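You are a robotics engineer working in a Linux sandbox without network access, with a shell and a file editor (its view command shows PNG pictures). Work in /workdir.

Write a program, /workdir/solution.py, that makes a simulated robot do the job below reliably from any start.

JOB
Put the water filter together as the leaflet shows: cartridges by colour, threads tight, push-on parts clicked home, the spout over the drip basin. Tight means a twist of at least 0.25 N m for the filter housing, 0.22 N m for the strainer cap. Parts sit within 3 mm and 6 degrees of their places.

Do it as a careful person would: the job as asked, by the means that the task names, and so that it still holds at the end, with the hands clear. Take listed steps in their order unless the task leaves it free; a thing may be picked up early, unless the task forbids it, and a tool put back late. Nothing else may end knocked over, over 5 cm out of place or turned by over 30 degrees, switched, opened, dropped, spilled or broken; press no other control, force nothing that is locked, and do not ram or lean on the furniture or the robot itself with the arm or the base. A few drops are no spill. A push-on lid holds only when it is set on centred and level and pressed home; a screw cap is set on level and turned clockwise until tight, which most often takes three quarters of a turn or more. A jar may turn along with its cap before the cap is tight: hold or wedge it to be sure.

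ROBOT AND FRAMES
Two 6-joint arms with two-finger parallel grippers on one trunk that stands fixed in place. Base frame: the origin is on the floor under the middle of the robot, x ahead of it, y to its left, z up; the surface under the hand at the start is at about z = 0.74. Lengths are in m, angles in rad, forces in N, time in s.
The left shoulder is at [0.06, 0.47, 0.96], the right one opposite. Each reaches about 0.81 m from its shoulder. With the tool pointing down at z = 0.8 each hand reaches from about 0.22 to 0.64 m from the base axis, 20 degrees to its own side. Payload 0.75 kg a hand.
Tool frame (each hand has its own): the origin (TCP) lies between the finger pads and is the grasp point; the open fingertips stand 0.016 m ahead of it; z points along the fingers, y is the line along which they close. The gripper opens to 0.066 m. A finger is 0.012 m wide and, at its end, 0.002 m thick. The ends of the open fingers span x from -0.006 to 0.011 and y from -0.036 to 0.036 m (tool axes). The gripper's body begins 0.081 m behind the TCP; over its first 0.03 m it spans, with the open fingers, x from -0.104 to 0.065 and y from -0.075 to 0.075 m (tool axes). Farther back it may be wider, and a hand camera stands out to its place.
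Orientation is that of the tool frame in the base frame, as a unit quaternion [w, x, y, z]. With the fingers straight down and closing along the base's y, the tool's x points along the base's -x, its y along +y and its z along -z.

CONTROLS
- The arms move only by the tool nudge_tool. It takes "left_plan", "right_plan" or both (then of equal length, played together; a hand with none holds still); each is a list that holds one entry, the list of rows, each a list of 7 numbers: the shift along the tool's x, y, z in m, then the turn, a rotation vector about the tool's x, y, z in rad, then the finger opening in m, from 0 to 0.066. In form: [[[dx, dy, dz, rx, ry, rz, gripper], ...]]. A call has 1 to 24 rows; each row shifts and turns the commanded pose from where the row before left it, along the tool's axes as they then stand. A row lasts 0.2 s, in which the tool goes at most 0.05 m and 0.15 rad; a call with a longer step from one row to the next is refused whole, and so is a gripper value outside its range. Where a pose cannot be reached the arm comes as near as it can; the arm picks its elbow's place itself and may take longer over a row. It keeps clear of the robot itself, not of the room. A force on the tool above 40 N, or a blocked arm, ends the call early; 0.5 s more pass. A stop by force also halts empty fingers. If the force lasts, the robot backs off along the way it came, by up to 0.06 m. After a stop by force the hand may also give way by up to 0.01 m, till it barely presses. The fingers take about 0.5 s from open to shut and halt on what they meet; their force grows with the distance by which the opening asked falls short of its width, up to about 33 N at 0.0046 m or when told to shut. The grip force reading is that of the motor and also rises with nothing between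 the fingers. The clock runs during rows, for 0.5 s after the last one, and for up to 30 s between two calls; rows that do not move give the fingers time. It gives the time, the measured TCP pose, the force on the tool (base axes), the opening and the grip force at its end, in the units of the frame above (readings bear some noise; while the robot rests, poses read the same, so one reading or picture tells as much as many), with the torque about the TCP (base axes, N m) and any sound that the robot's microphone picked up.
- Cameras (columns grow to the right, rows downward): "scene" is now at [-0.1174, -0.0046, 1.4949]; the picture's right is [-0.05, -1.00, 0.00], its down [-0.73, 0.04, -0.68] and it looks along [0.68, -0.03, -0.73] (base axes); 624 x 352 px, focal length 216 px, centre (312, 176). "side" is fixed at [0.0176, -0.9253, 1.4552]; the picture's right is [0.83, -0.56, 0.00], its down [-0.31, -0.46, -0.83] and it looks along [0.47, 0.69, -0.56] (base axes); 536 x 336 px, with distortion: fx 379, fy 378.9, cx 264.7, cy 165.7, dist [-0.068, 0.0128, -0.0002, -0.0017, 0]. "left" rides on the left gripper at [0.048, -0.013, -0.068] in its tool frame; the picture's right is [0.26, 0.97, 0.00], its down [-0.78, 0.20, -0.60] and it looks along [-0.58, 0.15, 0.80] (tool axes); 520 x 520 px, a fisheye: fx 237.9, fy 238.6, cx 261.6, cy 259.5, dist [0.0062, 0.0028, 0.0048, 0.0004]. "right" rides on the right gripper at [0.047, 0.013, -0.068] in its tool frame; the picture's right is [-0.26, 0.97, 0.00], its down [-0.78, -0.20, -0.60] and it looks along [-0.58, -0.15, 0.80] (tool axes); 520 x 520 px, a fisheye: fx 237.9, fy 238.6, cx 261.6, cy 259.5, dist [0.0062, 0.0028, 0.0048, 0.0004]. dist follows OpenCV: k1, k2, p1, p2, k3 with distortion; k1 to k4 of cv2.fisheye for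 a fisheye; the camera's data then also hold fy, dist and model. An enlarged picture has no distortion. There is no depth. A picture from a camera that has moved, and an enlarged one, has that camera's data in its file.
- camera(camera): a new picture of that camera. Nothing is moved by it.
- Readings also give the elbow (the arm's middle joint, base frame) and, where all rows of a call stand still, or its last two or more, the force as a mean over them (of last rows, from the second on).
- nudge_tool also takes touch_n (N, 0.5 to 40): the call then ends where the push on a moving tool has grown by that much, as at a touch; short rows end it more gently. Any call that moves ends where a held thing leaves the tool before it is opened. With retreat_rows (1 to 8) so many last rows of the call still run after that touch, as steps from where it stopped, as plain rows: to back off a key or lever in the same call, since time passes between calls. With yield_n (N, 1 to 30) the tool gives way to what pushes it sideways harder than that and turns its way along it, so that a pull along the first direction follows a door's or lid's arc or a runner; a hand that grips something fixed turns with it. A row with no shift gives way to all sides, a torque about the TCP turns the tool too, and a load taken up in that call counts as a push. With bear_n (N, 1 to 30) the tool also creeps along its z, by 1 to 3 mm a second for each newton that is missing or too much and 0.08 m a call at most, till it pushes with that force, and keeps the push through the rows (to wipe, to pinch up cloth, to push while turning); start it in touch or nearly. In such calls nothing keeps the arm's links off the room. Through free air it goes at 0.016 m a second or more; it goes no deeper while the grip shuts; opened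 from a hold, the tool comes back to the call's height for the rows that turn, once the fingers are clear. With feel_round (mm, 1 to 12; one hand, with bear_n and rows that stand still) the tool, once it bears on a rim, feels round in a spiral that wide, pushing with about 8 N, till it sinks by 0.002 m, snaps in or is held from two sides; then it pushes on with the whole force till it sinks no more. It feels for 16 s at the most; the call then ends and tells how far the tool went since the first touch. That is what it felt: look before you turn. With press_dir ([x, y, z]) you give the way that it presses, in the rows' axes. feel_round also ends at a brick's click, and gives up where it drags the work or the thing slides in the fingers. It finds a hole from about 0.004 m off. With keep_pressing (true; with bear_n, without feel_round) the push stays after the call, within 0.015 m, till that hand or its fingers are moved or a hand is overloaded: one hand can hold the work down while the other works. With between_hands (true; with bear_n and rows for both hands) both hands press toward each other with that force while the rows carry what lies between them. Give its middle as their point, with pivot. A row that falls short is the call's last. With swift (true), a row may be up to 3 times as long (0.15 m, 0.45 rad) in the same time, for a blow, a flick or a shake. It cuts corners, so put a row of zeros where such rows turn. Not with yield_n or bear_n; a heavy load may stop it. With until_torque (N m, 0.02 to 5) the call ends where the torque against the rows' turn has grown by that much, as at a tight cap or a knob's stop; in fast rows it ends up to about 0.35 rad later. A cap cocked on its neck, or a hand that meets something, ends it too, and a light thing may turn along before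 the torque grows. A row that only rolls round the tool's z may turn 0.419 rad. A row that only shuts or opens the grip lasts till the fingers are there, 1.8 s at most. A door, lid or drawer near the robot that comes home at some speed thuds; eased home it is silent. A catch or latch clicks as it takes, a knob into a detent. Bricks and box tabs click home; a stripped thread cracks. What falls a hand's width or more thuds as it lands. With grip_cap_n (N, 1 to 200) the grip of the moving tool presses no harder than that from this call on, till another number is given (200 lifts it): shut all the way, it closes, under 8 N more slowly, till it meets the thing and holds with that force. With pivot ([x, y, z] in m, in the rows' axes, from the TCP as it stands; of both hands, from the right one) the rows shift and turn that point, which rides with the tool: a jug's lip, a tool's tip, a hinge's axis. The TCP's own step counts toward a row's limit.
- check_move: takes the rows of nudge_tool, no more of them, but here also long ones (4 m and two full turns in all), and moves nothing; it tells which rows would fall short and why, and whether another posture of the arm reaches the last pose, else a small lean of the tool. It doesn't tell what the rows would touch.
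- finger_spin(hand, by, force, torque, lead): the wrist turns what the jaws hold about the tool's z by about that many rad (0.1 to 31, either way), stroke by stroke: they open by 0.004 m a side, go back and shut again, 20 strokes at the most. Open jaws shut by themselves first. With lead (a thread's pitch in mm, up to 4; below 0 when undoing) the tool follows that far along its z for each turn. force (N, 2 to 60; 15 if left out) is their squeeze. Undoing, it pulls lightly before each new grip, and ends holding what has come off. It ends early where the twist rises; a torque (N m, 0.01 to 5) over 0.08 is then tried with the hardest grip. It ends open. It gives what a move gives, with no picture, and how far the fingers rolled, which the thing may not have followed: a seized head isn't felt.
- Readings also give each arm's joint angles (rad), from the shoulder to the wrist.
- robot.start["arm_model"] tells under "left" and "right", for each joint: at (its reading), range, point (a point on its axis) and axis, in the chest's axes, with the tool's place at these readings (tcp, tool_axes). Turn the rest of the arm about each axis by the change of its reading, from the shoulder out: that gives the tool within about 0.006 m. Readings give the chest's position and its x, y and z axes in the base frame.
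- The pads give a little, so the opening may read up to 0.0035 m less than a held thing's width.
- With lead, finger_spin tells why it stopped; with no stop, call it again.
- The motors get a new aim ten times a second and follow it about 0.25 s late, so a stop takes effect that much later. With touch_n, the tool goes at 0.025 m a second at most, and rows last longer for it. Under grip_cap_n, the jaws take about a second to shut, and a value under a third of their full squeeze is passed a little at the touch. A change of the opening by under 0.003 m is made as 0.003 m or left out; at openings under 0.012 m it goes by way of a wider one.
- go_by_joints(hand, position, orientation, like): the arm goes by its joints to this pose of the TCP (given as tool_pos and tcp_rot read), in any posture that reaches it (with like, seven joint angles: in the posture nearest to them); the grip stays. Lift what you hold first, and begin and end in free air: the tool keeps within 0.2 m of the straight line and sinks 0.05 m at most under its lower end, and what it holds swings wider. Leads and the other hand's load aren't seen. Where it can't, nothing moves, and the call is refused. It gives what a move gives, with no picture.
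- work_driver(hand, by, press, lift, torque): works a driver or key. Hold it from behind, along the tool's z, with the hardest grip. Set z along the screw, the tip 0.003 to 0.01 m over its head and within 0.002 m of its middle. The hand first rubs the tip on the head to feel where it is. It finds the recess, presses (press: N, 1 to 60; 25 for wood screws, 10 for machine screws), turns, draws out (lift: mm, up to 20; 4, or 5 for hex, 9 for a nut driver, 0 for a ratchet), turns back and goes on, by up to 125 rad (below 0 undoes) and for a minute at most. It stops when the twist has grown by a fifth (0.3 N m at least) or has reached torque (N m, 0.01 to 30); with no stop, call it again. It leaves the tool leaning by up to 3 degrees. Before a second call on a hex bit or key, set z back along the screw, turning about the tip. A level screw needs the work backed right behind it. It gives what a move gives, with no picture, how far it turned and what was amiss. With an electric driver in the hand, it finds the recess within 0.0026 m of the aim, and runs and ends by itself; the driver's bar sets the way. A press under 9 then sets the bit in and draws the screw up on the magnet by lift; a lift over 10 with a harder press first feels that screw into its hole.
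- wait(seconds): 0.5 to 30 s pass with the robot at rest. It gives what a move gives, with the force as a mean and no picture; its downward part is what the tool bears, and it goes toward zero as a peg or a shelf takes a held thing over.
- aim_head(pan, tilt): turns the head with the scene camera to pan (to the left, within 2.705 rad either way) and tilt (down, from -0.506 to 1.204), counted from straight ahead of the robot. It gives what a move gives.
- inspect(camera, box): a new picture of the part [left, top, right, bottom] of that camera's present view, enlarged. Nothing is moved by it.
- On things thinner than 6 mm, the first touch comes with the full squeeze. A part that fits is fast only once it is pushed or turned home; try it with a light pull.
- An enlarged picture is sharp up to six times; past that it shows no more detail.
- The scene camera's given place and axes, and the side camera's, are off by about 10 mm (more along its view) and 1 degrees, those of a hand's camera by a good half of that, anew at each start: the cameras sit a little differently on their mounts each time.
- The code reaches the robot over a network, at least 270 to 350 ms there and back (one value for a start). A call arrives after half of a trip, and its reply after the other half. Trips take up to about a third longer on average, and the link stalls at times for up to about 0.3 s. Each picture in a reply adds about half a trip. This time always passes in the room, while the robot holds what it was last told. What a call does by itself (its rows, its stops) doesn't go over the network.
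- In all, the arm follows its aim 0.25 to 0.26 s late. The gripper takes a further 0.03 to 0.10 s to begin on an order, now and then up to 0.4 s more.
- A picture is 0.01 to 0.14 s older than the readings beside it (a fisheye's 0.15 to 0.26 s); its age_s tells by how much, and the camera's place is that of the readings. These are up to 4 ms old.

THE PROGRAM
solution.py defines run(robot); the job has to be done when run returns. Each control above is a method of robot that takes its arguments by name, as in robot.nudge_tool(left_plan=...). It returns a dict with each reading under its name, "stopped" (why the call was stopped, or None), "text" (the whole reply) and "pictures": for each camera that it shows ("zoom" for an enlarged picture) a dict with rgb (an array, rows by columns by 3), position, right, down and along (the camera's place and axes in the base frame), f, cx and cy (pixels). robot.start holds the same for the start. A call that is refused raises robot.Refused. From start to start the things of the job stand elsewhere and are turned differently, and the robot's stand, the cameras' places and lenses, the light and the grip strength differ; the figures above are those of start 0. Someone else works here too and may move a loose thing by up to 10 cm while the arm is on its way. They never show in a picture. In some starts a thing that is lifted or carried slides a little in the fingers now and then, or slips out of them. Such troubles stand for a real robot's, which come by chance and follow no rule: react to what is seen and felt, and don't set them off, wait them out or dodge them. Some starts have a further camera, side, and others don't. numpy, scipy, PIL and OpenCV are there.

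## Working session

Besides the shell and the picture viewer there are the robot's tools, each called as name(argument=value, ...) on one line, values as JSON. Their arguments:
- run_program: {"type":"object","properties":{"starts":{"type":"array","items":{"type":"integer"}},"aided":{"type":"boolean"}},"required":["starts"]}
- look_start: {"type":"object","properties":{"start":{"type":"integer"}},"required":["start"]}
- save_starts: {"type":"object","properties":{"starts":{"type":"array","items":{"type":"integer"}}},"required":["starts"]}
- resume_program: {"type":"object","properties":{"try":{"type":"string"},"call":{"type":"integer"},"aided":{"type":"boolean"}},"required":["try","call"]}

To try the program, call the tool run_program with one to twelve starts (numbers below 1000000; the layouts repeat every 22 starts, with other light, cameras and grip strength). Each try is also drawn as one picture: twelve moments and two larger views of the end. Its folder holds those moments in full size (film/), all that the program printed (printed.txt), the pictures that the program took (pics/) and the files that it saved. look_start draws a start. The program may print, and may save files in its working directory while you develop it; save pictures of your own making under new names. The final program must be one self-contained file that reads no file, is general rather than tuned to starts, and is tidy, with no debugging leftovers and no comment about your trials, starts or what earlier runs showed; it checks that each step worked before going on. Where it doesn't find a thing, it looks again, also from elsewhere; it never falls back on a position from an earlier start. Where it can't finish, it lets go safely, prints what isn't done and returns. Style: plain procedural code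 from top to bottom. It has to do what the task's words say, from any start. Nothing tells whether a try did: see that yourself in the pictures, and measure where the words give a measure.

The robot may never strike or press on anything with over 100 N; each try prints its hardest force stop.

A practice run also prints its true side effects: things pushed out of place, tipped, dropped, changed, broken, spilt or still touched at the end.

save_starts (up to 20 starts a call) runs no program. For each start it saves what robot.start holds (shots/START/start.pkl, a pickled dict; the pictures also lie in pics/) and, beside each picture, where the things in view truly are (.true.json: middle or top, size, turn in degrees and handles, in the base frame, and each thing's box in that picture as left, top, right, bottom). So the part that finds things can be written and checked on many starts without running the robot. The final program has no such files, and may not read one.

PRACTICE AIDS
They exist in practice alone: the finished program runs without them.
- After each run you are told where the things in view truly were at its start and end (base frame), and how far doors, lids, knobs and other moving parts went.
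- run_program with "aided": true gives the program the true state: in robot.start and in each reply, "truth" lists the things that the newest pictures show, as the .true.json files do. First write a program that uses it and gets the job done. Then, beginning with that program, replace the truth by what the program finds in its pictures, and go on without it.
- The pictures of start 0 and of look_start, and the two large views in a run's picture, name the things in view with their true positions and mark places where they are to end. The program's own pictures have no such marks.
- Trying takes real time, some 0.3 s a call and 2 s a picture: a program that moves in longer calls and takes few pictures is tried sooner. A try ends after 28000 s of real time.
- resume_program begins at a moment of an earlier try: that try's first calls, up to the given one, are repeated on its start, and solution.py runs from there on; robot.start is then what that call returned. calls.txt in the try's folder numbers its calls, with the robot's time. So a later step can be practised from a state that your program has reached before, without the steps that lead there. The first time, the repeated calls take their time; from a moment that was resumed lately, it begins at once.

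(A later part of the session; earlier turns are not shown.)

```bash
cd /workdir; cat src/a_geometry.py src/b_solids.py src/c_things.py
```

```text
import functools
import itertools

import cv2
import numpy as np
from scipy.ndimage import distance_transform_edt
from scipy.optimize import least_squares
from scipy.spatial.transform import Rotation

# ---------------------------------------------------------------- poses

DEG = np.pi / 180
UP = np.array([0.0, 0.0, 1.0])


def turn(vector):
    return cv2.Rodrigues(np.asarray(vector, float))[0]


def turn_vector(R):
    return Rotation.from_matrix(R).as_rotvec()


def rot(axis, angle):
    R = np.zeros(np.shape(angle) + (3, 3))
    i, j = (axis + 1) % 3, (axis + 2) % 3
    R[..., axis, axis] = 1
    R[..., i, i] = R[..., j, j] = np.cos(angle)
    R[..., j, i], R[..., i, j] = np.sin(angle), -np.sin(angle)
    return R


def rot_x(angle):
    return rot(0, angle)


def rot_y(angle):
    return rot(1, angle)


def rot_z(angle):
    return rot(2, angle)


def pose(p=(0, 0, 0), R=np.eye(3)):
    T = np.zeros(np.broadcast_shapes(np.shape(p)[:-1], R.shape[:-2]) + (4, 4))
    T[..., :3, :3], T[..., :3, 3], T[..., 3, 3] = R, p, 1
    return T


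def inv(T):
    return np.linalg.inv(T)


def apply(T, points):
    """Points carried by a pose, or by each of a stack of poses."""
    return np.asarray(points, float) @ np.swapaxes(T[..., :3, :3], -1, -2) + (T[:3, 3] if T.ndim == 2 else T[:, None, :3, 3])


def shifted(T, by):
    return pose(by) @ T


def turned_about(centre, R):
    """The motion that turns the room by R about a point."""
    return pose(centre - R @ centre, R)


def unit(v):
    return v / np.maximum(np.linalg.norm(v, axis=-1, keepdims=True), 1e-12)


def wrap(angle, period=2 * np.pi):
    return (angle + period / 2) % period - period / 2


def heading(v):
    return np.arctan2(v[..., 1], v[..., 0])


def angle_between(a, b):
    return np.arccos(np.clip(unit(a) @ unit(b), -1, 1))


def turn_onto(a, b):
    """The shortest turn that takes direction a to direction b."""
    return turn(unit(np.cross(a, b)) * angle_between(a, b))


def twist(u, centre):
    """The motion that shifts by u[:3] and turns by the rotation vector u[3:] about centre."""
    return shifted(turned_about(centre, turn(u[3:])), u[:3])


def difference(goal, T):
    """The shift and the turn that take pose T to the goal."""
    return np.append(goal[:3, 3] - T[:3, 3], turn_vector(goal[:3, :3] @ T[:3, :3].T))


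def levelled(T):
    """The pose with its z axis set straight up."""
    return pose(T[:3, 3], turn_onto(T[:3, 2], UP) @ T[:3, :3])


# ---------------------------------------------------------------- solids


def cyl(radius, z0, z1, colour, at=(0, 0), hole=0.0, frame=None, top=None):
    """A cylinder or, with another radius at its top, a cone."""
    T, top = pose([at[0], at[1], (z0 + z1) / 2]), radius if top is None else top
    return dict(round=True, T=T if frame is None else frame @ T, hole=hole, colour=colour, shaded=False,
                flare=np.full(2, (top - radius) / (z1 - z0)), half=np.array([radius + top, radius + top, z1 - z0]) / 2)


def capped(radius, z0, z1, bevel, colour, at=(0, 0), hole=0.0, frame=None):
    """A cylinder with a bevel round its top."""
    return [cyl(radius, z0, z1 - bevel, colour, at, hole, frame), cyl(radius, z1 - bevel, z1, colour, at, 0, frame, radius - bevel)]


def box(hx, hy, z0, z1, colour, at=(0, 0), hole=0.0, frame=None, flare=(0, 0)):
    """A box whose half widths, hx and hy at mid height, grow by flare for each metre along z."""
    return dict(cyl(hx, z0, z1, colour, at, hole, frame), round=False, flare=np.array(flare, float), shaded=not any(flare),
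                half=np.array([hx, hy, (z1 - z0) / 2]))


def bulk(solid):
    """The radius of a ball that holds a solid."""
    return np.linalg.norm(solid["half"]) * (1 + abs(solid["flare"]).sum() * (not solid["round"]))


def moved(T, solids):
    return [dict(s, T=T @ s["T"]) for s in solids]


def span(o, d, half, solid):
    """Where rays enter and leave an endless round or square bar along z, which may taper."""
    if solid["round"]:
        radius, growth = half[0] + solid["flare"][0] * o[2], solid["flare"][0] * d[:, 2]
        a = d[:, 0] ** 2 + d[:, 1] ** 2 - growth ** 2 + 1e-12
        b = (d[:, :2] @ o[:2] - radius * growth) / a
        disc = b * b - (o[:2] @ o[:2] - radius ** 2) / a
        root = np.sign(a) * np.sqrt(np.maximum(disc, 0))
        enter, leave = np.where((a < 0) & (growth < 0), -np.inf, -b - root), np.where((a < 0) & (growth > 0), np.inf, -b + root)
        return np.where(disc > 0, enter, np.inf), np.where(disc > 0, leave, -np.inf)
    normals = np.column_stack([[1, -1, 0, 0], [0, 0, 1, -1], -np.repeat(solid["flare"], 2)])
    outward = normals @ d.T
    t = (np.repeat(half[:2], 2) - normals @ o)[:, None] / outward
    return np.where(outward < 0, t, -np.inf).max(0), np.where(outward > 0, t, np.inf).min(0)


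def cast(solids, eye, rays):
    """For each ray the distance to the first solid, its index (-1 for none) and how level its face lies."""
    depth, index, level = np.full(len(rays), np.inf), np.full(len(rays), -1), np.ones(len(rays))
    for i, s in enumerate(solids):
        R, towards = s["T"][:3, :3], s["T"][:3, 3] - eye
        near = np.flatnonzero((rays @ towards) ** 2 >= towards @ towards - bulk(s) ** 2)
        if not len(near):
            continue
        o, d = -towards @ R, rays[near] @ R + 1e-12
        za, zb = (-s["half"][2] - o[2]) / d[:, 2], (s["half"][2] - o[2]) / d[:, 2]
        cap = np.minimum(za, zb)
        enter, leave = span(o, d, s["half"], s)
        enter, leave = np.maximum(enter, cap), np.minimum(leave, np.maximum(za, zb))
        if s["hole"]:
            h0, h1 = span(o, d, np.full(2, s["hole"]), s)
            enter = np.where((h0 < enter) & (enter < h1), h1, enter)
        hit = (enter < leave) & (enter > 0) & (enter < depth[near])
        depth[near[hit]], index[near[hit]] = enter[hit], i
        level[near[hit]] = np.where(enter[hit] == cap[hit], abs(R[2, 2]), 0.6 * np.hypot(R[2, 0], R[2, 1])) if s["shaded"] else 1
    return depth, index, level


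def outline(solids, eye):
    """Points along the edges and the silhouettes of solids: place, tangent, length stood for and owner."""
    ring = (np.arange(48) + 0.5) * 2 * np.pi / 48
    radial = np.stack([np.cos(ring), np.sin(ring), 0 * ring], 1)
    along = (np.arange(14)[:, None] + 0.5) / 7 - 1
    out = []
    for i, s in enumerate(solids):
        half, pieces = s["half"], []
        sizes = [half] + ([np.array([s["hole"], s["hole"], half[2]])] if s["hole"] else [])
        if s["round"]:
            for size in sizes:
                for z in (-half[2], half[2]):
                    pieces.append((radial * (size[0] + s["flare"][0] * z) + UP * z, np.cross(UP, radial), size[0] * 2 * np.pi / 48))
            o = apply(inv(s["T"]), eye)
            for side in () if s["flare"].any() else (-1, 1):
                a = heading(o) + side * np.arccos(min(1, half[0] / max(np.hypot(o[0], o[1]), 1e-9)))
                pieces.append((half[0] * rot_z(a)[:, 0] + along * half[2] * UP, UP, half[2] / 7))
        else:
            for size in sizes:
                for k, axis in enumerate(np.eye(3)):
                    for a, b in ((1, 1), (1, -1), (-1, 1), (-1, -1)):
                        line = np.roll([0, a, b], k) + along * axis
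                        line = line * (size + line[:, 2:] * size[2] * np.append(s["flare"], 0))
                        pieces.append((line, unit(line[1] - line[0]), size[k] / 7))
        for points, tangent, length in pieces:
            n = len(points)
            out.append((apply(s["T"], points), np.broadcast_to(tangent, (n, 3)) @ s["T"][:3, :3].T,
                        np.full(n, length), np.full(n, i)))
    return [np.concatenate(column) for column in zip(*out)]


def distance_to(solids, points):
    """How far points lie outside the nearest of the solids, whose holes count as filled."""
    nearest = np.full(points.shape[:-1], np.inf)
    for s in solids:
        p = abs((points - s["T"][:3, 3]) @ s["T"][:3, :3])
        over = np.stack([np.hypot(p[..., 0], p[..., 1]), p[..., 2]], -1) - s["half"][1:] if s["round"] else p - s["half"]
        nearest = np.minimum(nearest, np.linalg.norm(np.maximum(over, 0), axis=-1) + np.minimum(over.max(-1), 0))
    return nearest


# ---------------------------------------------------------------- the things of the job

COLOURS = dict(unknown=(np.nan,) * 3, chrome=(np.nan,) * 3, table=(76, 52, 34), wood=(128, 92, 50), white=(168, 164, 159),
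               grey=(74, 74, 76), black=(27, 26, 24), orange=(162, 78, 23), blue=(31, 67, 127), red=(125, 27, 22),
               gauze=(45, 32, 24), clear=(76, 86, 90), carbon=(39, 38, 38), slotted=(82, 82, 84), finger=(26, 25, 25),
               steel=(112, 112, 116))
MIRRORS = ("chrome", "gauze")

TABLE_TOP = 0.74
PLATE_TOP = 0.774
TABLE = [box(0.4, 0.85, 0.70, TABLE_TOP - 0.002, "table", (0.6, 0))]
TRUNK = [box(0.1, 0.7, 0.5, 0.89, "unknown", (0.08, 0))]

# The base's own frame lies on its plate under the middle neck, x away from the robot and y to the left.
NECKS = [(0, 0.0855), (0, 0), (0, -0.0855)]
INLET, WELL, STEM, OUTLET, FRAME = (-0.0866, 0.1055), (-0.0866, 0.0252), (-0.0867, -0.0855), (0.0179, -0.181), (-0.0698, -0.1812)
BASE = [box(0.0786, 0.1777, TABLE_TOP - PLATE_TOP, 0, "white", (-0.0355, -0.0466)),
        cyl(0.0046, 0, 0.0157, "grey", INLET), cyl(0.0125, 0, 0.0217, "grey", WELL, 0.0088),
        cyl(0.004, 0, 0.013, "chrome", STEM), cyl(0.004, 0.013, 0.014, "steel", STEM, top=0.003),
        cyl(0.0068, 0, 0.0188, "chrome", OUTLET), cyl(0.0068, 0.0188, 0.02, "steel", OUTLET, top=0.0056),
        box(0.0333, 0.0333, 0, 0.004, "grey", FRAME, 0.03)]
for neck, colour in zip(NECKS, ("orange", "black", "blue")):
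    BASE += [cyl(0.036, 0, 0.0002, colour, neck, 0.0307), cyl(0.0233, 0, 0.0141, "grey", neck),
             cyl(0.0059, 0.0141, 0.034, colour, neck)]
BASE = [dict(solid, shaded=True) for solid in BASE]

PORT = pose([0, 0, 0.009], rot_y(np.pi / 2))
SHAPES = dict(
    ring=[cyl(0.029, -0.002, 0.002, "black", hole=0.0243)],
    housing=[cyl(0.029, -0.065, -0.051, "white", hole=0.0241), cyl(0.0278, -0.051, 0.04, "clear", hole=0.0241),
             *capped(0.0285, 0.04, 0.045, 0.002, "white"), *capped(0.0188, 0.045, 0.065, 0.0013, "white")],
    gauze=[*capped(0.008, 0.006, 0.0165, 0.0008, "red"), cyl(0.0079, -0.0165, 0.006, "gauze")],
    cap=capped(0.0176, -0.0142, 0.0142, 0.0018, "grey"),
    knob=capped(0.0161, -0.0112, 0.0114, 0.003, "blue"),
    elbow=[cyl(0.011, -0.018, 0, "white", hole=0.005), *capped(0.0095, 0, 0.018, 0.002, "white"),
           cyl(0.008, 0, 0.0176, "white", frame=PORT), cyl(0.0064, 0.0176, 0.0206, "blue", frame=PORT)],
    basin=[box(0.029, 0.029, -0.01, 0.01, "grey", hole=0.0261), box(0.028, 0.028, -0.01, 0.001, "grey", hole=0.022),
           box(0.028, 0.028, -0.01, -0.007, "grey")],
    grid=[box(0.025, 0.025, -0.0105, -0.0075, "slotted"), *capped(0.006, -0.0075, 0.0105, 0.0015, "chrome")]
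    + [box(0.001, 0.009, -0.0075, -0.0074, "black", (x, 0), frame=pose(R=rot_z(k * np.pi / 2))) for k in range(4) for x in (0.012, 0.017, 0.022)])
NECK_LINE = np.array([(0, 0, 0.0316), (0, 0, 0.1267), (0.0042, 0, 0.1422), (0.0155, 0, 0.1535), (0.031, 0, 0.1577), (0.0663, 0, 0.1577),
                      (0.0756, 0, 0.1552), (0.0823, 0, 0.1484), (0.0848, 0, 0.1392), (0.0848, 0, 0.1137)])
SHAPES["spout"] = [cyl(0.0125, 0, 0.0291, "chrome", hole=0.006), cyl(0.0125, 0.0291, 0.0316, "steel", top=0.01)] + [
    cyl(0.0053, 0, np.linalg.norm(b - a), "chrome", frame=pose(a, rot_y(heading((b - a)[[2, 0]])))) for a, b in zip(NECK_LINE, NECK_LINE[1:])]
for name, ends, middle in (("sediment", "orange", "white"), ("carbon", "black", "carbon"), ("membrane", "blue", "white")):
    SHAPES[name] = [cyl(0.018, -0.044, -0.022, ends), cyl(0.0176, -0.022, 0.0286, middle), *capped(0.018, 0.0286, 0.044, 0.0018, ends)]

# The leaflet, the stands that the rings and the spout come on, and where those parts rest on their stands.
FIXTURES = ("leaflet", "board", "block")
SHAPES["leaflet"] = [box(0.003, 0.213, 0, 0.305, "white", frame=pose(R=rot_y(0.55)))]
SHAPES["board"] = [box(0.0416, 0.117, 0, 0.005, "wood")] + [box(0.035, 0.006, 0.005, 0.017, "wood", (0, y)) for y in (-0.078, 0, 0.078)]
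SHAPES["block"] = [box(0.069, 0.036, 0, 0.0146, "wood")]
RIB_ENDS = [box(0.004, 0.007, 0.005, 0.03, "wood", (x, y)) for x in (-0.032, 0.032) for y in (-0.078, 0, 0.078)]
STAND = dict(ring="board", spout="block")
ON_STAND = dict(ring=[pose([0, y, 0.019]) for y in (0.078, 0, -0.078)],
                spout=[pose(R=rot_z(yaw)) @ pose([-0.0333, 0, 0.0152], rot_y(0.046)) for yaw in (0, np.pi)])

# The leaflet's order: each part with its place on the base, the height and the turn with which it comes to rest there,
# and how far it sinks from where it first meets its seat.
ORDER = ([("ring", neck, 0.002, 0, 0.015) for neck in NECKS]
         + [(kind, neck, 0.059, 0, 0.0195) for kind, neck in zip(("sediment", "carbon", "membrane"), NECKS)]
         + [("housing", NECKS[k], 0.078, 0, 0.002) for k in (1, 0, 2)]
         + [("gauze", WELL, 0.0165, 0, 0.0217), ("cap", WELL, 0.029, 0, 0.007), ("knob", STEM, 0.012, 0, 0.013),
            ("elbow", INLET, 0.019, 90, 0.015), ("basin", FRAME, 0.01, 0, 0.004), ("grid", FRAME, 0.0215, 0, 0.009),
            ("spout", OUTLET, 0.001, 180, 0.019)])
CLICKED = ("knob", "elbow", "spout")

# The threads: their pitch, how far the part sinks till it is tight, and the twist to turn it to, well over the least that counts.
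THREADS = dict(housing=(0.0033, 0.009, 0.36), cap=(0.002, 0.006, 0.32))

# Rings and housings pass over a peg or a cartridge on their way down, so they are brought in higher than the rest.
HEADROOM = dict(ring=0.045, housing=0.102)

# ---------------------------------------------------------------- the hand

FINGER_X, FINGER_END, WIDE_OPEN = 0.0033, 0.016, 0.066
DOWNWARD = np.diag([-1.0, 1.0, -1.0])
MOVING, MOUNTING, TURNING = range(3)


def fingertips(gap):
    return [box(0.0096, 0.0002, 0, 0.028, "finger", flare=(0.318, 0),
                frame=pose([FINGER_X, side * gap / 2, FINGER_END], rot_x(np.pi + side * 0.08))) for side in (1, -1)]


def fingers(gap):
    """What the fingers hide from the hand's camera."""
    return fingertips(gap) + [box(0.022, 0.0105, 0.018, 0.09, "unknown", flare=(0.32, 0.24),
                                  frame=pose([FINGER_X, side * gap / 2, FINGER_END], rot_x(np.pi + side * 0.27)))
                              for side in (1, -1)]


def hand_balls(gap):
    """Balls (x, y, z, radius) that stand for the hand in the tool's frame: the fingers first, then the rest."""
    finger = [(0.0145, 0.004, 0.0015), (0.009, 0.005, 0.0025), (0.002, 0.006, 0.0037), (-0.007, 0.007, 0.0052),
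              (-0.018, 0.009, 0.007), (-0.031, 0.011, 0.01), (-0.046, 0.012, 0.014), (-0.064, 0.012, 0.015)]
    balls = [(FINGER_X + a * x, b * (gap / 2 + r), z, r) for z, x, r in finger for a in (-1, 1) for b in (-1, 1)]
    balls += [(x, y, -0.09, 0.016) for x in (-0.01, 0.01) for y in (-0.062, -0.03, 0, 0.03, 0.062)]
    balls += [(0.053, y, -0.081, 0.013) for y in (-0.013, 0.013)] + [(-0.08, y, -0.117, 0.026) for y in (-0.01, 0.01)]
    balls += [(-0.045, 0, -0.11, 0.025), (0, 0, -0.125, 0.04), (0, 0, -0.165, 0.036), (0, 0, -0.2, 0.04)]
    return np.array(balls)


def grip_lines(kind):
    """Where a part can be gripped: middle, closing direction, width, how far along the fingers, and what that grip is good for."""
    x, y, z = np.eye(3)
    if kind == "ring":
        return [(0 * z, y, 0.058, 0.0135, MOUNTING)]
    if kind == "housing":
        return ([(0.0565 * z, y, 0.038, 0.008, MOUNTING), (0.0595 * z, y, 0.038, 0.011, TURNING)]
                + [(h * z, y, 0.055, 0.003, MOVING) for h in (0.022, 0, -0.035)])
    if kind == "gauze":
        return [(0.011 * z, y, 0.016, 0.0115, MOUNTING)]
    if kind == "cap":
        return [(0.004 * z, y, 0.035, 0.007, MOUNTING), (0.004 * z, y, 0.035, 0.007, TURNING)]
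    if kind == "knob":
        return [(0.003 * z, y, 0.032, 0.009, MOUNTING)]
    if kind == "basin":
        return [(0.003 * z, y, 0.058, 0.011, MOUNTING)]
    if kind == "grid":
        return [(0.004 * z, rot_z(a * DEG) @ y, 0.012, 0.011, MOUNTING) for a in range(0, 90, 15)]
    if kind == "elbow":
        return [(0.008 * z, y, 0.019, 0.011, MOUNTING), (0.009 * z + 0.0055 * x, x, 0.030, 0.011, MOVING), (0 * z, z, 0.035, 0.011, MOVING),
                (0.009 * z + 0.0055 * x, x, 0.030, 0.009, TURNING)] + [(0.009 * z, rot_z(a * DEG) @ y, 0.019, 0.009, TURNING) for a in (-20, 0, 20)]
    if kind == "spout":
        return ([(h * z, rot_z(a * DEG) @ y, w, 0.005, MOUNTING) for h, w in ((0.019, 0.025), (0.042, 0.0106)) for a in range(0, 180, 10)]
                + [(0.05 * x + 0.156 * z, rot_x(a * DEG) @ y, 0.0106, 0.004, TURNING) for a in range(-30, 31, 15)])
    return [(0.031 * z, y, 0.036, 0.003, MOUNTING), (0.01 * z, y, 0.035, 0.003, MOUNTING), (-0.025 * z, y, 0.036, 0.006, MOVING)]


def spins(kind):
    """The turns about its own axis that leave a part looking the same."""
    return np.arange(0, 360, dict(basin=90, grid=90, elbow=360, spout=360, board=180, block=180).get(kind, 10)) * DEG


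@functools.cache
def surface_points(kind):
    """Points spread over a part's surface."""
    points = outline(SHAPES[kind], np.array([1.0, 0.3, 0.2]))[0]
    return points[np.unique(np.rint(points / 0.011), axis=0, return_index=True)[1]]


def on_table(kind, R):
    """The pose of a part that rests on the table, turned by R, over the origin."""
    return pose((TABLE_TOP - apply(pose(R=R), outline(SHAPES[kind], UP)[0])[:, 2].min()) * UP, R)


@functools.cache
def ways_to_rest(kind, lying):
    """The poses in which a thing can stand or lie on the table."""
    if kind == "leaflet":
        return [on_table(kind, rot_z(yaw * DEG)) for yaw in range(-30, 31, 5) if not lying]
    if not lying:
        tilts = [] if kind == "spout" else [np.eye(3)]
    elif kind in ("elbow", "spout"):
        tilts = [rot_x(side * (96 if kind == "elbow" else 93) * DEG) for side in (1, -1)]
    else:
        tilts = [] if kind in ("ring", "basin", "grid", *FIXTURES) else [rot_y(90 * DEG)]
    yaws = np.arange(0, 360 if lying else 360 // len(spins(kind)), dict(spout=7.5, board=6, block=10).get(kind, 15)) * DEG
    return [on_table(kind, rot_z(yaw) @ R) for R in tilts for yaw in yaws]
```

```bash
cd /workdir; cat src/d_pictures.py src/e_arm.py
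```

```text
# ---------------------------------------------------------------- pictures


def make_view(picture):
    """A picture with its camera: T is the camera's pose, with x to the right, y down and z along the view."""
    axes = np.stack([picture["right"], picture["down"], picture["along"]], 1)
    view = dict(T=pose(picture["position"], Rotation.from_matrix(axes).as_matrix()),
                f=np.array([picture["f"], picture.get("fy", picture["f"])]),
                c=np.array([picture["cx"], picture["cy"]]) - 0.5,
                fisheye=picture["dist"] if picture.get("model") == "fisheye" else None,
                image=cv2.GaussianBlur(np.float32(picture["rgb"]), (0, 0), 0.7))
    view["usable"] = np.zeros(view["image"].shape[:2], np.uint8)
    view["usable"][2:-2, 2:-2] = 1
    if view["fisheye"] is not None:
        rows, columns = np.indices(view["usable"].shape)
        view["usable"][np.hypot(columns - view["c"][0], rows - view["c"][1]) > 1.12 * view["f"][0]] = 0
    return view


def project(view, points):
    p = apply(inv(view["T"]), points)
    if view["fisheye"] is None:
        return p[..., :2] / np.maximum(p[..., 2:], 1e-4) * view["f"] + view["c"]
    r = np.maximum(np.linalg.norm(p[..., :2], axis=-1, keepdims=True), 1e-9)
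    theta = np.arctan2(r, p[..., 2:])
    bent = theta * np.polyval([*view["fisheye"][::-1], 1], np.minimum(theta, 1.3) ** 2)
    return p[..., :2] / r * bent * view["f"] + view["c"]


def sample(image, pixels, how=cv2.INTER_LINEAR):
    """The image at an (n, m, 2) array of pixels; zero outside of it."""
    pixels = np.float32(np.clip(pixels, -50, 5000))
    return np.concatenate([cv2.remap(image, part, None, how) for part in np.array_split(pixels, len(pixels) // 30000 + 1)])


def in_view(view, points):
    return sample(view["usable"], project(view, points)[:, None], cv2.INTER_NEAREST)[:, 0] > 0


def shade(solids, eye, rays):
    """The colour that rays are expected to meet (nan where unknown), with the distance and the solid."""
    depth, index, level = cast(solids, eye, rays)
    table = np.array([COLOURS["unknown" if s["colour"] in MIRRORS else s["colour"]] for s in solids] + [COLOURS["unknown"]], float)
    return table[index] * (0.75 + 0.25 * level[:, None]), depth, index


def visible_edges(view, solids, others):
    """The edges of solids that a view should show, each with the colour step expected across it (nan where it may be any)."""
    eye = view["T"][:3, 3]
    points, tangents, lengths, owner = outline(solids, eye)
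    keep = np.flatnonzero(in_view(view, points))
    rays, distance = unit(points[keep] - eye), np.linalg.norm(points[keep] - eye, axis=1)
    across = np.cross(rays, tangents[keep])
    weight = np.clip(np.linalg.norm(across, axis=1) * lengths[keep] / distance * view["f"][0] / 4, 0, 1.5)
    across = unit(across)
    sides = [shade(solids + others, eye, unit(rays + k * across / view["f"][0])) for k in (-0.8, 0.8)]
    own = [(index == owner[keep]) & (abs(depth - distance) < 0.003 + 0.4 * np.array([s["half"][0] for s in solids])[owner[keep]])
           for _, depth, index in sides]
    covered = np.minimum(sides[0][1], sides[1][1]) < distance - 0.012
    step = np.log(sides[1][0]) - np.log(sides[0][0])
    colours = np.array([s["colour"] for s in solids + others] + ["unknown"])[[sides[0][2], sides[1][2]]]
    faint = (colours == "white").all(0) & (np.linalg.norm(step, axis=1) < 0.2) & (distance < 0.2)
    step[faint] = np.nan
    good = (own[0] | own[1]) & ~covered & ~(np.linalg.norm(step, axis=1) < 0.2) & ~np.isin(colours, MIRRORS).all(0)
    keep, across = keep[good], across[good]
    pixels = project(view, points[keep])
    tangent = unit(project(view, points[keep] + 1e-4 * tangents[keep]) - pixels)
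    normal = tangent[:, ::-1] * [1, -1]
    normal *= np.sign(np.sum(normal * (project(view, points[keep] + 1e-4 * across) - pixels), 1))[:, None]
    return dict(id=keep, points=points[keep], pixels=pixels, normal=normal, step=step[good], weight=weight[good],
                count=weight[good] @ np.where(faint[good], 0.55, 1))


def edge_profiles(view, edges, reach):
    """How much the picture looks like each edge, at half-pixel steps along its normal."""
    offsets = np.arange(-2 * reach - 3, 2 * reach + 4) / 2
    pixels = edges["pixels"][:, None] + offsets[None, :, None] * edges["normal"][:, None]
    colours = sample(view["image"], pixels)
    usable = sample(view["usable"], pixels, cv2.INTER_NEAREST)
    slope = (colours[:, 4:] - colours[:, :-4]) / (colours.mean(1, keepdims=True) + 15)
    expected = np.nan_to_num(unit(edges["step"]))
    size = np.linalg.norm(slope, axis=2)
    along = np.maximum(np.einsum("nkc,nc->nk", slope, expected), 0)
    strength = np.where(np.isnan(edges["step"][:, :1]), 0.6 * size, along ** 3 / (size ** 2 + 1e-9))
    peak = np.zeros_like(strength)
    middle = strength[:, 1:-1]
    peak[:, 1:-1] = (middle >= strength[:, 2:]) & (middle > strength[:, :-2])
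    bend = np.minimum(strength[:, 2:] + strength[:, :-2] - 2 * middle, -1e-9)
    where = offsets[3:-3] + np.clip((strength[:, :-2] - strength[:, 2:]) / bend / 4, -0.25, 0.25)
    score = peak[:, 1:-1] * middle ** 2 / (middle ** 2 + 0.12 ** 2) * usable[:, 1:-5] * usable[:, 5:-1]
    best = np.argsort(-score, 1)[:, :5]
    return np.take_along_axis(where, best, 1), np.take_along_axis(score, best, 1)


def settle_edges(J, where, score, weight, u, prior_at, blurs):
    """Moves the parameters u till the edges lie on peaks of their profiles; returns u and the support."""
    for blur in blurs:
        pull = score * np.exp(-0.5 * ((where - (J @ u)[:, None]) / blur) ** 2)
        total = pull.sum(1) + 1e-9
        w = weight * total / (total + 0.25) / (2 * blur ** 2 + 2)
        u = np.linalg.solve(J.T @ (J * w[:, None]) + np.eye(len(u)), J.T @ (w * (pull * where).sum(1) / total) + prior_at)
    found = (score * np.exp(-0.5 * (where - (J @ u)[:, None]) ** 2)).max(1)
    return u, weight @ found - 0.5 * (u - prior_at) @ (u - prior_at), J.T @ (J * w[:, None])


def fit(views, solids, others, centre, freedom, reach=12, rounds=3):
    """The small motion of solids about centre that lays their edges on those of the pictures.

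    The rows of freedom are the motions allowed (shift, then turn), each one standard deviation long.
    Returns the motion, the share of the expected edges that was found, their number and the information gained.
    """
    freedom = np.asarray(freedom, float)
    total = np.zeros(len(freedom))
    draws = np.random.default_rng(0).normal(size=(24, len(freedom)))
    for stage in range(rounds):
        motion = twist(total @ freedom, centre)
        rows, count = [], 0.0
        for view in views:
            edges = visible_edges(view, moved(motion, solids), others)
            if len(edges["id"]) > 3:
                back = apply(inv(motion), edges["points"])
                J = np.stack([np.sum((project(view, apply(twist((total + 0.01 * e) @ freedom, centre), back))
                                      - edges["pixels"]) * edges["normal"], 1) / 0.01 for e in np.eye(len(freedom))], 1)
                rows.append((J, *edge_profiles(view, edges, max(4, reach // 2 ** stage)), edges["weight"]))
                count += edges["count"]
        if not rows:
            return np.eye(4), 0.0, 0.0, None
        J, where, score, weight = [np.concatenate(column) for column in zip(*rows)]
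        wide = max(4, reach // 2 ** stage) / 2
        starts = [(0 * total, np.geomspace(wide, 0.8, 12)), (0 * total, np.geomspace(1.5, 0.8, 6))]
        if stage == 0:
            scale = min(1.0, wide / (np.sqrt(np.mean(np.sum(J * J, 1))) + 1e-9))
            starts += [(scale * d, np.geomspace(max(wide / 3, 1), 0.8, 8)) for d in draws]
        u, support, information = max((settle_edges(J, where, score, weight, u, -total, blurs) for u, blurs in starts),
                                      key=lambda result: result[1])
        total = total + u
        share = (support + 0.5 * total @ total) / count
    return twist(total @ freedom, centre), share, count, information


def free_motions(shift, angle):
    return np.diag([shift] * 3 + [angle] * 3)


# ---------------------------------------------------------------- the arms' geometry

SIDE = dict(left=-1, right=1)
UPPER_ARM, FOREARM, HAND_LENGTH = np.array([0.05955, 0, 0.3]), 0.3, 0.1998
ARMS = {}


def shoulder(hand):
    return np.array([0.06, -0.47 * SIDE[hand], 0.96])


def chain(hand, angles):
    """For joint angles (any stack of six): the tool's pose, a point on each joint's axis and these axes."""
    a = np.moveaxis(np.asarray(angles), -1, 0)
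    waist = rot_z(a[0])
    fore = waist @ rot_y(a[1] + a[2])
    rolled = fore @ rot_z(a[3])
    R = rolled @ rot_y(a[4]) @ rot_z(a[5])
    elbow = shoulder(hand) + waist @ rot_y(a[1]) @ UPPER_ARM
    wrist = elbow + FOREARM * fore[..., 2]
    root = 0 * elbow + shoulder(hand)
    axes = [waist[..., 2], waist[..., 1], waist[..., 1], fore[..., 2], rolled[..., 1], R[..., 2]]
    return pose(wrist + HAND_LENGTH * R[..., 2], R), np.stack([root, root, elbow] + 3 * [wrist], -2), np.stack(axes, -2)


def solve_chain(hand, T):
    """The joint angles, elbow up and wrist bent down, for tool poses; nan where out of reach."""
    w = T[..., :3, 3] - HAND_LENGTH * T[..., :3, 2] - shoulder(hand)
    upper, crook = np.linalg.norm(UPPER_ARM), np.arctan2(UPPER_ARM[0], UPPER_ARM[2])
    cosine = (np.sum(w * w, -1) - upper ** 2 - FOREARM ** 2) / (2 * upper * FOREARM)
    bend = np.arccos(np.where(abs(cosine) <= 1, cosine, np.nan))
    raised = np.arctan2(np.hypot(w[..., 0], w[..., 1]), w[..., 2]) - crook
    raised = raised - np.arctan2(FOREARM * np.sin(bend), upper + FOREARM * np.cos(bend))
    M = np.swapaxes(rot_z(heading(w)) @ rot_y(raised + bend + crook), -1, -2) @ T[..., :3, :3]
    return np.stack([heading(w), raised, bend + crook, heading(M[..., 2]), np.arccos(np.clip(M[..., 2, 2], -1, 1)),
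                     np.arctan2(M[..., 2, 1], -M[..., 2, 0])], -1)


def jacobian(hand, angles, point):
    """How each joint shifts a point of the tool and turns the tool."""
    _, points, axes = chain(hand, angles)
    return np.hstack([np.cross(axes, point - points), axes]).T


def loads(hand, angles):
    """The torque of the arm's own weight about each joint."""
    T, points, axes = chain(hand, angles)
    masses = [(1, 8, 0.35 * points[..., 1, :] + 0.65 * points[..., 2, :]), (2, 8, (points[..., 2, :] + points[..., 3, :]) / 2),
              (5, 7, T[..., :3, 3] + T[..., :3, :3] @ [-0.012, 0, -0.105])]
    return sum(weight * np.cross(axes, centre[..., None, :] - points)[..., 2] * -(np.arange(6) <= last).astype(float)
               for last, weight, centre in masses)


# An arm's faults: six joint offsets, six sags under load, the shift of its stand and the turn of its camera.
FAULT_USUAL = np.concatenate([np.zeros(6), [0, 0, 0, -0.01, -0.015, 0], np.zeros(6)])
FAULT_SPREAD = np.concatenate([[0.04, 0.02, 0.02, 0.05, 0.05, 0.05], [1e-6, 0.001, 0.002, 0.01, 0.01, 0.01], [0.02] * 3, [0.008] * 3])


def true_pose(hand, angles, faults=None):
    """Where the tool really is when the joints read these angles."""
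    faults = ARMS[hand]["faults"] if faults is None else faults
    return shifted(chain(hand, angles + faults[:6] + faults[6:12] * loads(hand, angles))[0], faults[12:15])


def angles_for(hand, T):
    """What the joints have to read for the tool to be really at T."""
    faults = ARMS[hand]["faults"]
    angles = solve_chain(hand, shifted(T, -faults[12:15]))
    return angles - faults[:6] - faults[6:12] * loads(hand, angles - faults[:6])


def tool(hand):
    return true_pose(hand, ARMS[hand]["angles"])


def mount(hand, faults=None):
    """The camera's pose in the tool's frame. Its turn is reckoned about the fingertips, whose place in the picture is known."""
    faults = ARMS[hand]["faults"] if faults is None else faults
    return turned_about(np.array([FINGER_X, 0, FINGER_END]), turn(faults[15:])) @ ARMS[hand]["mount"]


def learn_faults(hand):
    """Fits the arm's faults to all places from which its camera has seen the base."""
    arm = ARMS[hand]
    angles, cameras, weights = [np.array(column) for column in zip(*arm["sightings"])]

    def misfit(u):
        faults = FAULT_USUAL + u * FAULT_SPREAD
        off = cameras @ inv(true_pose(hand, angles, faults) @ mount(hand, faults))
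        shift = np.einsum("nij,nj->ni", off[:, :3], cameras[:, :, 3]) - cameras[:, :3, 3]
        return np.append(np.einsum("nij,nj->ni", weights, np.hstack([shift, turn_vector(off[:, :3, :3])])), u)

    best = least_squares(misfit, (arm["faults"] - FAULT_USUAL) / FAULT_SPREAD, loss="soft_l1", f_scale=2)
    arm["faults"] = FAULT_USUAL + best.x * FAULT_SPREAD
    return best.fun[:6 * len(angles)].reshape(-1, 6)


# ---------------------------------------------------------------- moving the arms

DROOP = np.array([0, 0.0027, 0.0023, 0, 0.008, 0])
PLAY = np.array([0.0045, 0.0065, 0.005, 0.001, 0.001, 0.002])
PLAY_PER_LOAD = np.array([0, 0.0008, 0, 0, 0, 0])
SOFTNESS = np.array([0.015, 0.0038, 0.0038, 0.018, 0.014, 0.02])
HEARD = dict(clicks=0)


def quaternion_pose(p, q):
    return pose(p, Rotation.from_quat(np.roll(q, -1)).as_matrix())


def note_readings(reply):
    HEARD["clicks"] += any(word in str(reply.get("heard")) for word in ("snap", "click"))
    for hand, arm in ARMS.items():
        arm["read"] = quaternion_pose(reply[hand + "_tool_pos"], reply[hand + "_tcp_rot"])
        told = np.array(reply[hand + "_joint angles"])[[0, 1, 3, 4, 5, 6]] * ([1, 1, 1, 1, 1, 1] if hand == "right" else [-1, 1, 1, -1, 1, -1])
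        arm["angles"] = told + joint_step(hand, told, arm["read"])
        arm["gap"] = reply[hand + "_finger_gap"]
        arm["wrench"] = np.append(reply.get(hand + "_mean force", reply[hand + "_ft_force"]), reply[hand + "_torque"])


def joint_step(hand, angles, T):
    """The small change of the angles that brings the chain's tool to T."""
    now = chain(hand, angles)[0]
    scale = np.array([1, 1, 1, 0.15, 0.15, 0.15])
    J = jacobian(hand, angles, now[:3, 3]) * scale[:, None]
    return np.linalg.solve(J.T @ J + 1e-4 * np.eye(6), J.T @ (difference(T, now) * scale))


def meet_arms(robot):
    for hand in SIDE:
        ARMS[hand] = dict(faults=FAULT_USUAL, sightings=[], way=np.zeros(6), bias=np.zeros(6), opening=WIDE_OPEN, holds=None, slipped=False)
    note_readings(robot.start)
    for hand, arm in ARMS.items():
        arm["aim"] = arm["angles"].copy()
        arm["lens"] = make_view(robot.start["pictures"][hand])
        arm["told_mount"] = arm["mount"] = inv(arm["read"]) @ arm["lens"]["T"]


def lag(hand, angles, way):
    """How far the joints come to rest from their aim: they droop, and friction holds them back on their way."""
    load = loads(hand, angles)
    return DROOP * load - way * (PLAY + PLAY_PER_LOAD * abs(load))


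def send(robot, hand, aims, **options):
    """Commands the joint angles aims, one row for each (more where the step is too long), and notes the readings."""
    arm, rows = ARMS[hand], []
    before = chain(hand, arm["aim"])[0]
    for T in chain(hand, np.array(aims))[0]:
        step = inv(before) @ T
        turned = turn_vector(step[:3, :3])
        count = int(max(np.linalg.norm(step[:3, 3]) / 0.048, np.linalg.norm(turned) / 0.145)) + 1
        rows += [[*(turn(-turned * k / count) @ step[:3, 3] / count), *(turned / count), arm["opening"]] for k in range(count)]
        before = T
    for first in range(0, len(rows), 24):
        reply = robot.nudge_tool(**{hand + "_plan": [np.array(rows[first:first + 24]).tolist()]}, **options)
        note_readings(reply)
        if reply["stopped"]:
            break
    arm["aim"] = np.array(aims[-1])
    if reply["stopped"] or "out of reach" in reply["text"]:
        settle_aim(robot, hand, arm["angles"] - lag(hand, arm["angles"], 0))
    arm["slipped"] |= "left the tool" in str(reply["stopped"])
    return reply


def follow(robot, hand, path, rest=1, free=True, **options):
    """Takes the joints through the angles of path, one row for each, with their lag allowed for.

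    A move that ends in free air tells how much the lag differs from what was expected.
    """
    arm, aims = ARMS[hand], []
    path, turning_point = [angles for angles in path if not np.isnan(angles).any()] or [arm["angles"]], arm["angles"]
    for angles in path:
        going = abs(angles - turning_point) > 0.002
        arm["way"] = np.where(going, np.sign(angles - turning_point), arm["way"])
        turning_point = np.where(going, angles, turning_point)
        aims.append(angles - lag(hand, angles, arm["way"]) - arm["bias"])
    reply = send(robot, hand, aims + aims[-1:] * rest, **options)
    if free and not reply["stopped"] and abs(arm["angles"] - path[-1]).max() < 0.04:
        arm["bias"] = np.clip(arm["bias"] + 0.6 * (arm["angles"] - path[-1]), -0.03, 0.03)
    return reply


def settle_aim(robot, hand, angles):
    """Goes to these angles by the joints, after which the commanded pose is known exactly."""
    T = chain(hand, angles)[0]
    told = np.insert(angles, 2, 0) * [SIDE[hand], 1, 1, 1, SIDE[hand], 1, SIDE[hand]]
    try:
        note_readings(robot.go_by_joints(hand=hand, position=T[:3, 3].tolist(), like=told.tolist(),
                                         orientation=np.roll(Rotation.from_matrix(T[:3, :3]).as_quat(), 1).tolist()))
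        ARMS[hand].update(aim=angles, way=np.zeros(6), bias=np.zeros(6))
    except robot.Refused:
        ARMS[hand].update(aim=ARMS[hand]["angles"], way=np.zeros(6), bias=-lag(hand, ARMS[hand]["angles"], 0))


def ease(robot, hand):
    """Takes the push off whatever the hand bears on, so that it doesn't spring when it comes free."""
    arm = ARMS[hand]
    send(robot, hand, [arm["angles"] - lag(hand, arm["angles"], 0.5 * arm["way"]) - arm["bias"]] * 2)


def glide(robot, hand, shift):
    """Shifts the commanded pose without turning it, which the arm follows most exactly."""
    rows = int(np.linalg.norm(shift) / 0.003) + 1
    shares = np.minimum(np.arange(1, rows + 2) / rows, 1)[:, None]
    aims = solve_chain(hand, shifted(chain(hand, ARMS[hand]["aim"])[0], shares * shift))
    if not np.isnan(aims).any():
        send(robot, hand, aims)


def creep(robot, hand, step, rows=1):
    """Moves the joints by a small step from where they are, taking up the play of those that turn round."""
    arm = ARMS[hand]
    way = np.where(step != 0, np.sign(step), arm["way"])
    start = arm["aim"] + 0.9 * (lag(hand, arm["angles"], arm["way"]) - lag(hand, arm["angles"], way))
    arm["way"] = way
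    return send(robot, hand, [start + step * min(k / rows, 1) for k in range(1, rows + 2)])


def correct(robot, hand, goal, point, within):
    """One step that brings a point riding with the tool towards its goal, sparing joints that would move too little.

    within is what counts as near enough sideways, in height and in tilt. Returns False if it is near enough already.
    """
    arm = ARMS[hand]
    scale = 1 / np.repeat(within, [2, 1, 3])
    now = tool(hand) @ pose(point)
    error = difference(goal @ pose(point), now)
    rows = int(np.linalg.norm(error[:3]) / 0.003) + 1
    error = error * scale
    if max(np.hypot(*error[:2]), abs(error[2]), np.linalg.norm(error[3:])) < 1:
        return False
    J = jacobian(hand, arm["angles"], now[:3, 3]) * scale[:, None]
    options = []
    for moving in itertools.product((False, True), repeat=6):
        step = np.linalg.solve((J * moving).T @ (J * moving) + np.eye(6) / (0.02 * rows) ** 2, (J * moving).T @ error)
        doubt = np.where(step * arm["way"] > 0, 0.0003, 0.15 * PLAY + 0.0003) * moving
        options.append((np.sum((error - J @ step) ** 2) + np.sum((J * doubt) ** 2), step))
    creep(robot, hand, min(options, key=lambda option: option[0])[1], rows)
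    return True


def trim(robot, hand, goal, point, within=(0.001, 0.0012, 1.5 * DEG)):
    for _ in range(3):
        if not correct(robot, hand, goal, point, within):
            break


def torques_for(hand, point, force):
    """The joints' torques for a push straight down through a point of the tool."""
    return jacobian(hand, ARMS[hand]["angles"], apply(tool(hand), point))[:3].T @ (-force * UP)


def push(robot, hand, point, force):
    """Pushes straight down through a point of the tool, by aiming each soft joint beyond where it is, and eases off."""
    arm, torques = ARMS[hand], torques_for(hand, point, force)
    full = arm["angles"] - lag(hand, arm["angles"], np.tanh(torques)) - arm["bias"] + SOFTNESS * torques
    send(robot, hand, [*np.linspace(arm["aim"], full, 8), full, full, full])
    send(robot, hand, np.linspace(arm["aim"], arm["angles"] - lag(hand, arm["angles"], 0) - arm["bias"], 5))
    arm["way"] = np.zeros(6)


def set_opening(robot, hand, opening, **options):
    ARMS[hand]["opening"] = float(np.clip(opening, 0, WIDE_OPEN))
    send(robot, hand, [ARMS[hand]["aim"]] * 2, **options)


def joint_line(hand, start, end, pace=1.0):
    """Angles from start to end, one for each row, setting off and arriving gently."""
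    poses = chain(hand, np.linspace(start, end, 9))[0]
    steps = inv(poses[:-1]) @ poses[1:]
    rows = 8 * max(np.linalg.norm(steps[:, :3, 3], axis=1).max() / 0.042, np.linalg.norm(turn_vector(steps[:, :3, :3]), axis=1).max() / 0.12,
                   abs(end - start).max() / 1.2) / pace
    speed = np.minimum(1, np.minimum(np.arange(1, int(rows) + 4), np.arange(int(rows) + 3, 0, -1)) / 2.5)
    return start + (end - start) * (np.cumsum(speed) / speed.sum())[:, None]


def straight_line(start, end, stride):
    """Poses from start to end, one for each row."""
    step = difference(end, start)
    count = int(max(np.linalg.norm(step[:3]), 0.3 * np.linalg.norm(step[3:])) / stride) + 1
    return np.array([twist(step * k / count, start[:3, 3]) @ start for k in range(1, count + 1)])


def slide(robot, hand, *goals, stride=0.012):
    """Moves the tool straight to each of the goals. Where something holds it back it eases off, and the result is False."""
    path = np.vstack([angles_for(hand, straight_line(a, b, stride)) for a, b in zip((tool(hand), *goals), goals)])
    path = path[~np.isnan(path).any(1)]
    if not len(path) or follow(robot, hand, path)["stopped"]:
        return False
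    if np.linalg.norm((tool(hand) - true_pose(hand, path[-1]))[:3, 3]) > 0.012:
        ARMS[hand]["bias"] = np.zeros(6)
        ease(robot, hand)
        return False
    return True


# ---------------------------------------------------------------- the hands' cameras


def hand_view(hand, picture):
    view = make_view(picture)
    read = view["T"] @ inv(ARMS[hand]["told_mount"])
    view["angles"] = ARMS[hand]["angles"] + joint_step(hand, ARMS[hand]["angles"], read)
    view["tool"] = true_pose(hand, view["angles"])
    view["T"] = view["tool"] @ mount(hand)
    return view


def look(robot, hand):
    return hand_view(hand, robot.camera(camera=hand)["pictures"][hand])


def look_closely(robot, hand, points):
    """An enlarged picture from a hand's camera that shows these points."""
    pixels = project(dict(ARMS[hand]["lens"], T=tool(hand) @ mount(hand)), points)
    low, high = pixels.min(0), pixels.max(0)
    half = np.clip((high - low).max() / 2 + 12, 105, 150)
    middle = np.clip((low + high) / 2, half + 1, 519 - half)
    reply = robot.inspect(camera=hand, box=np.append(middle - half, middle + half).tolist())
    return hand_view(hand, reply["pictures"]["zoom"])
```

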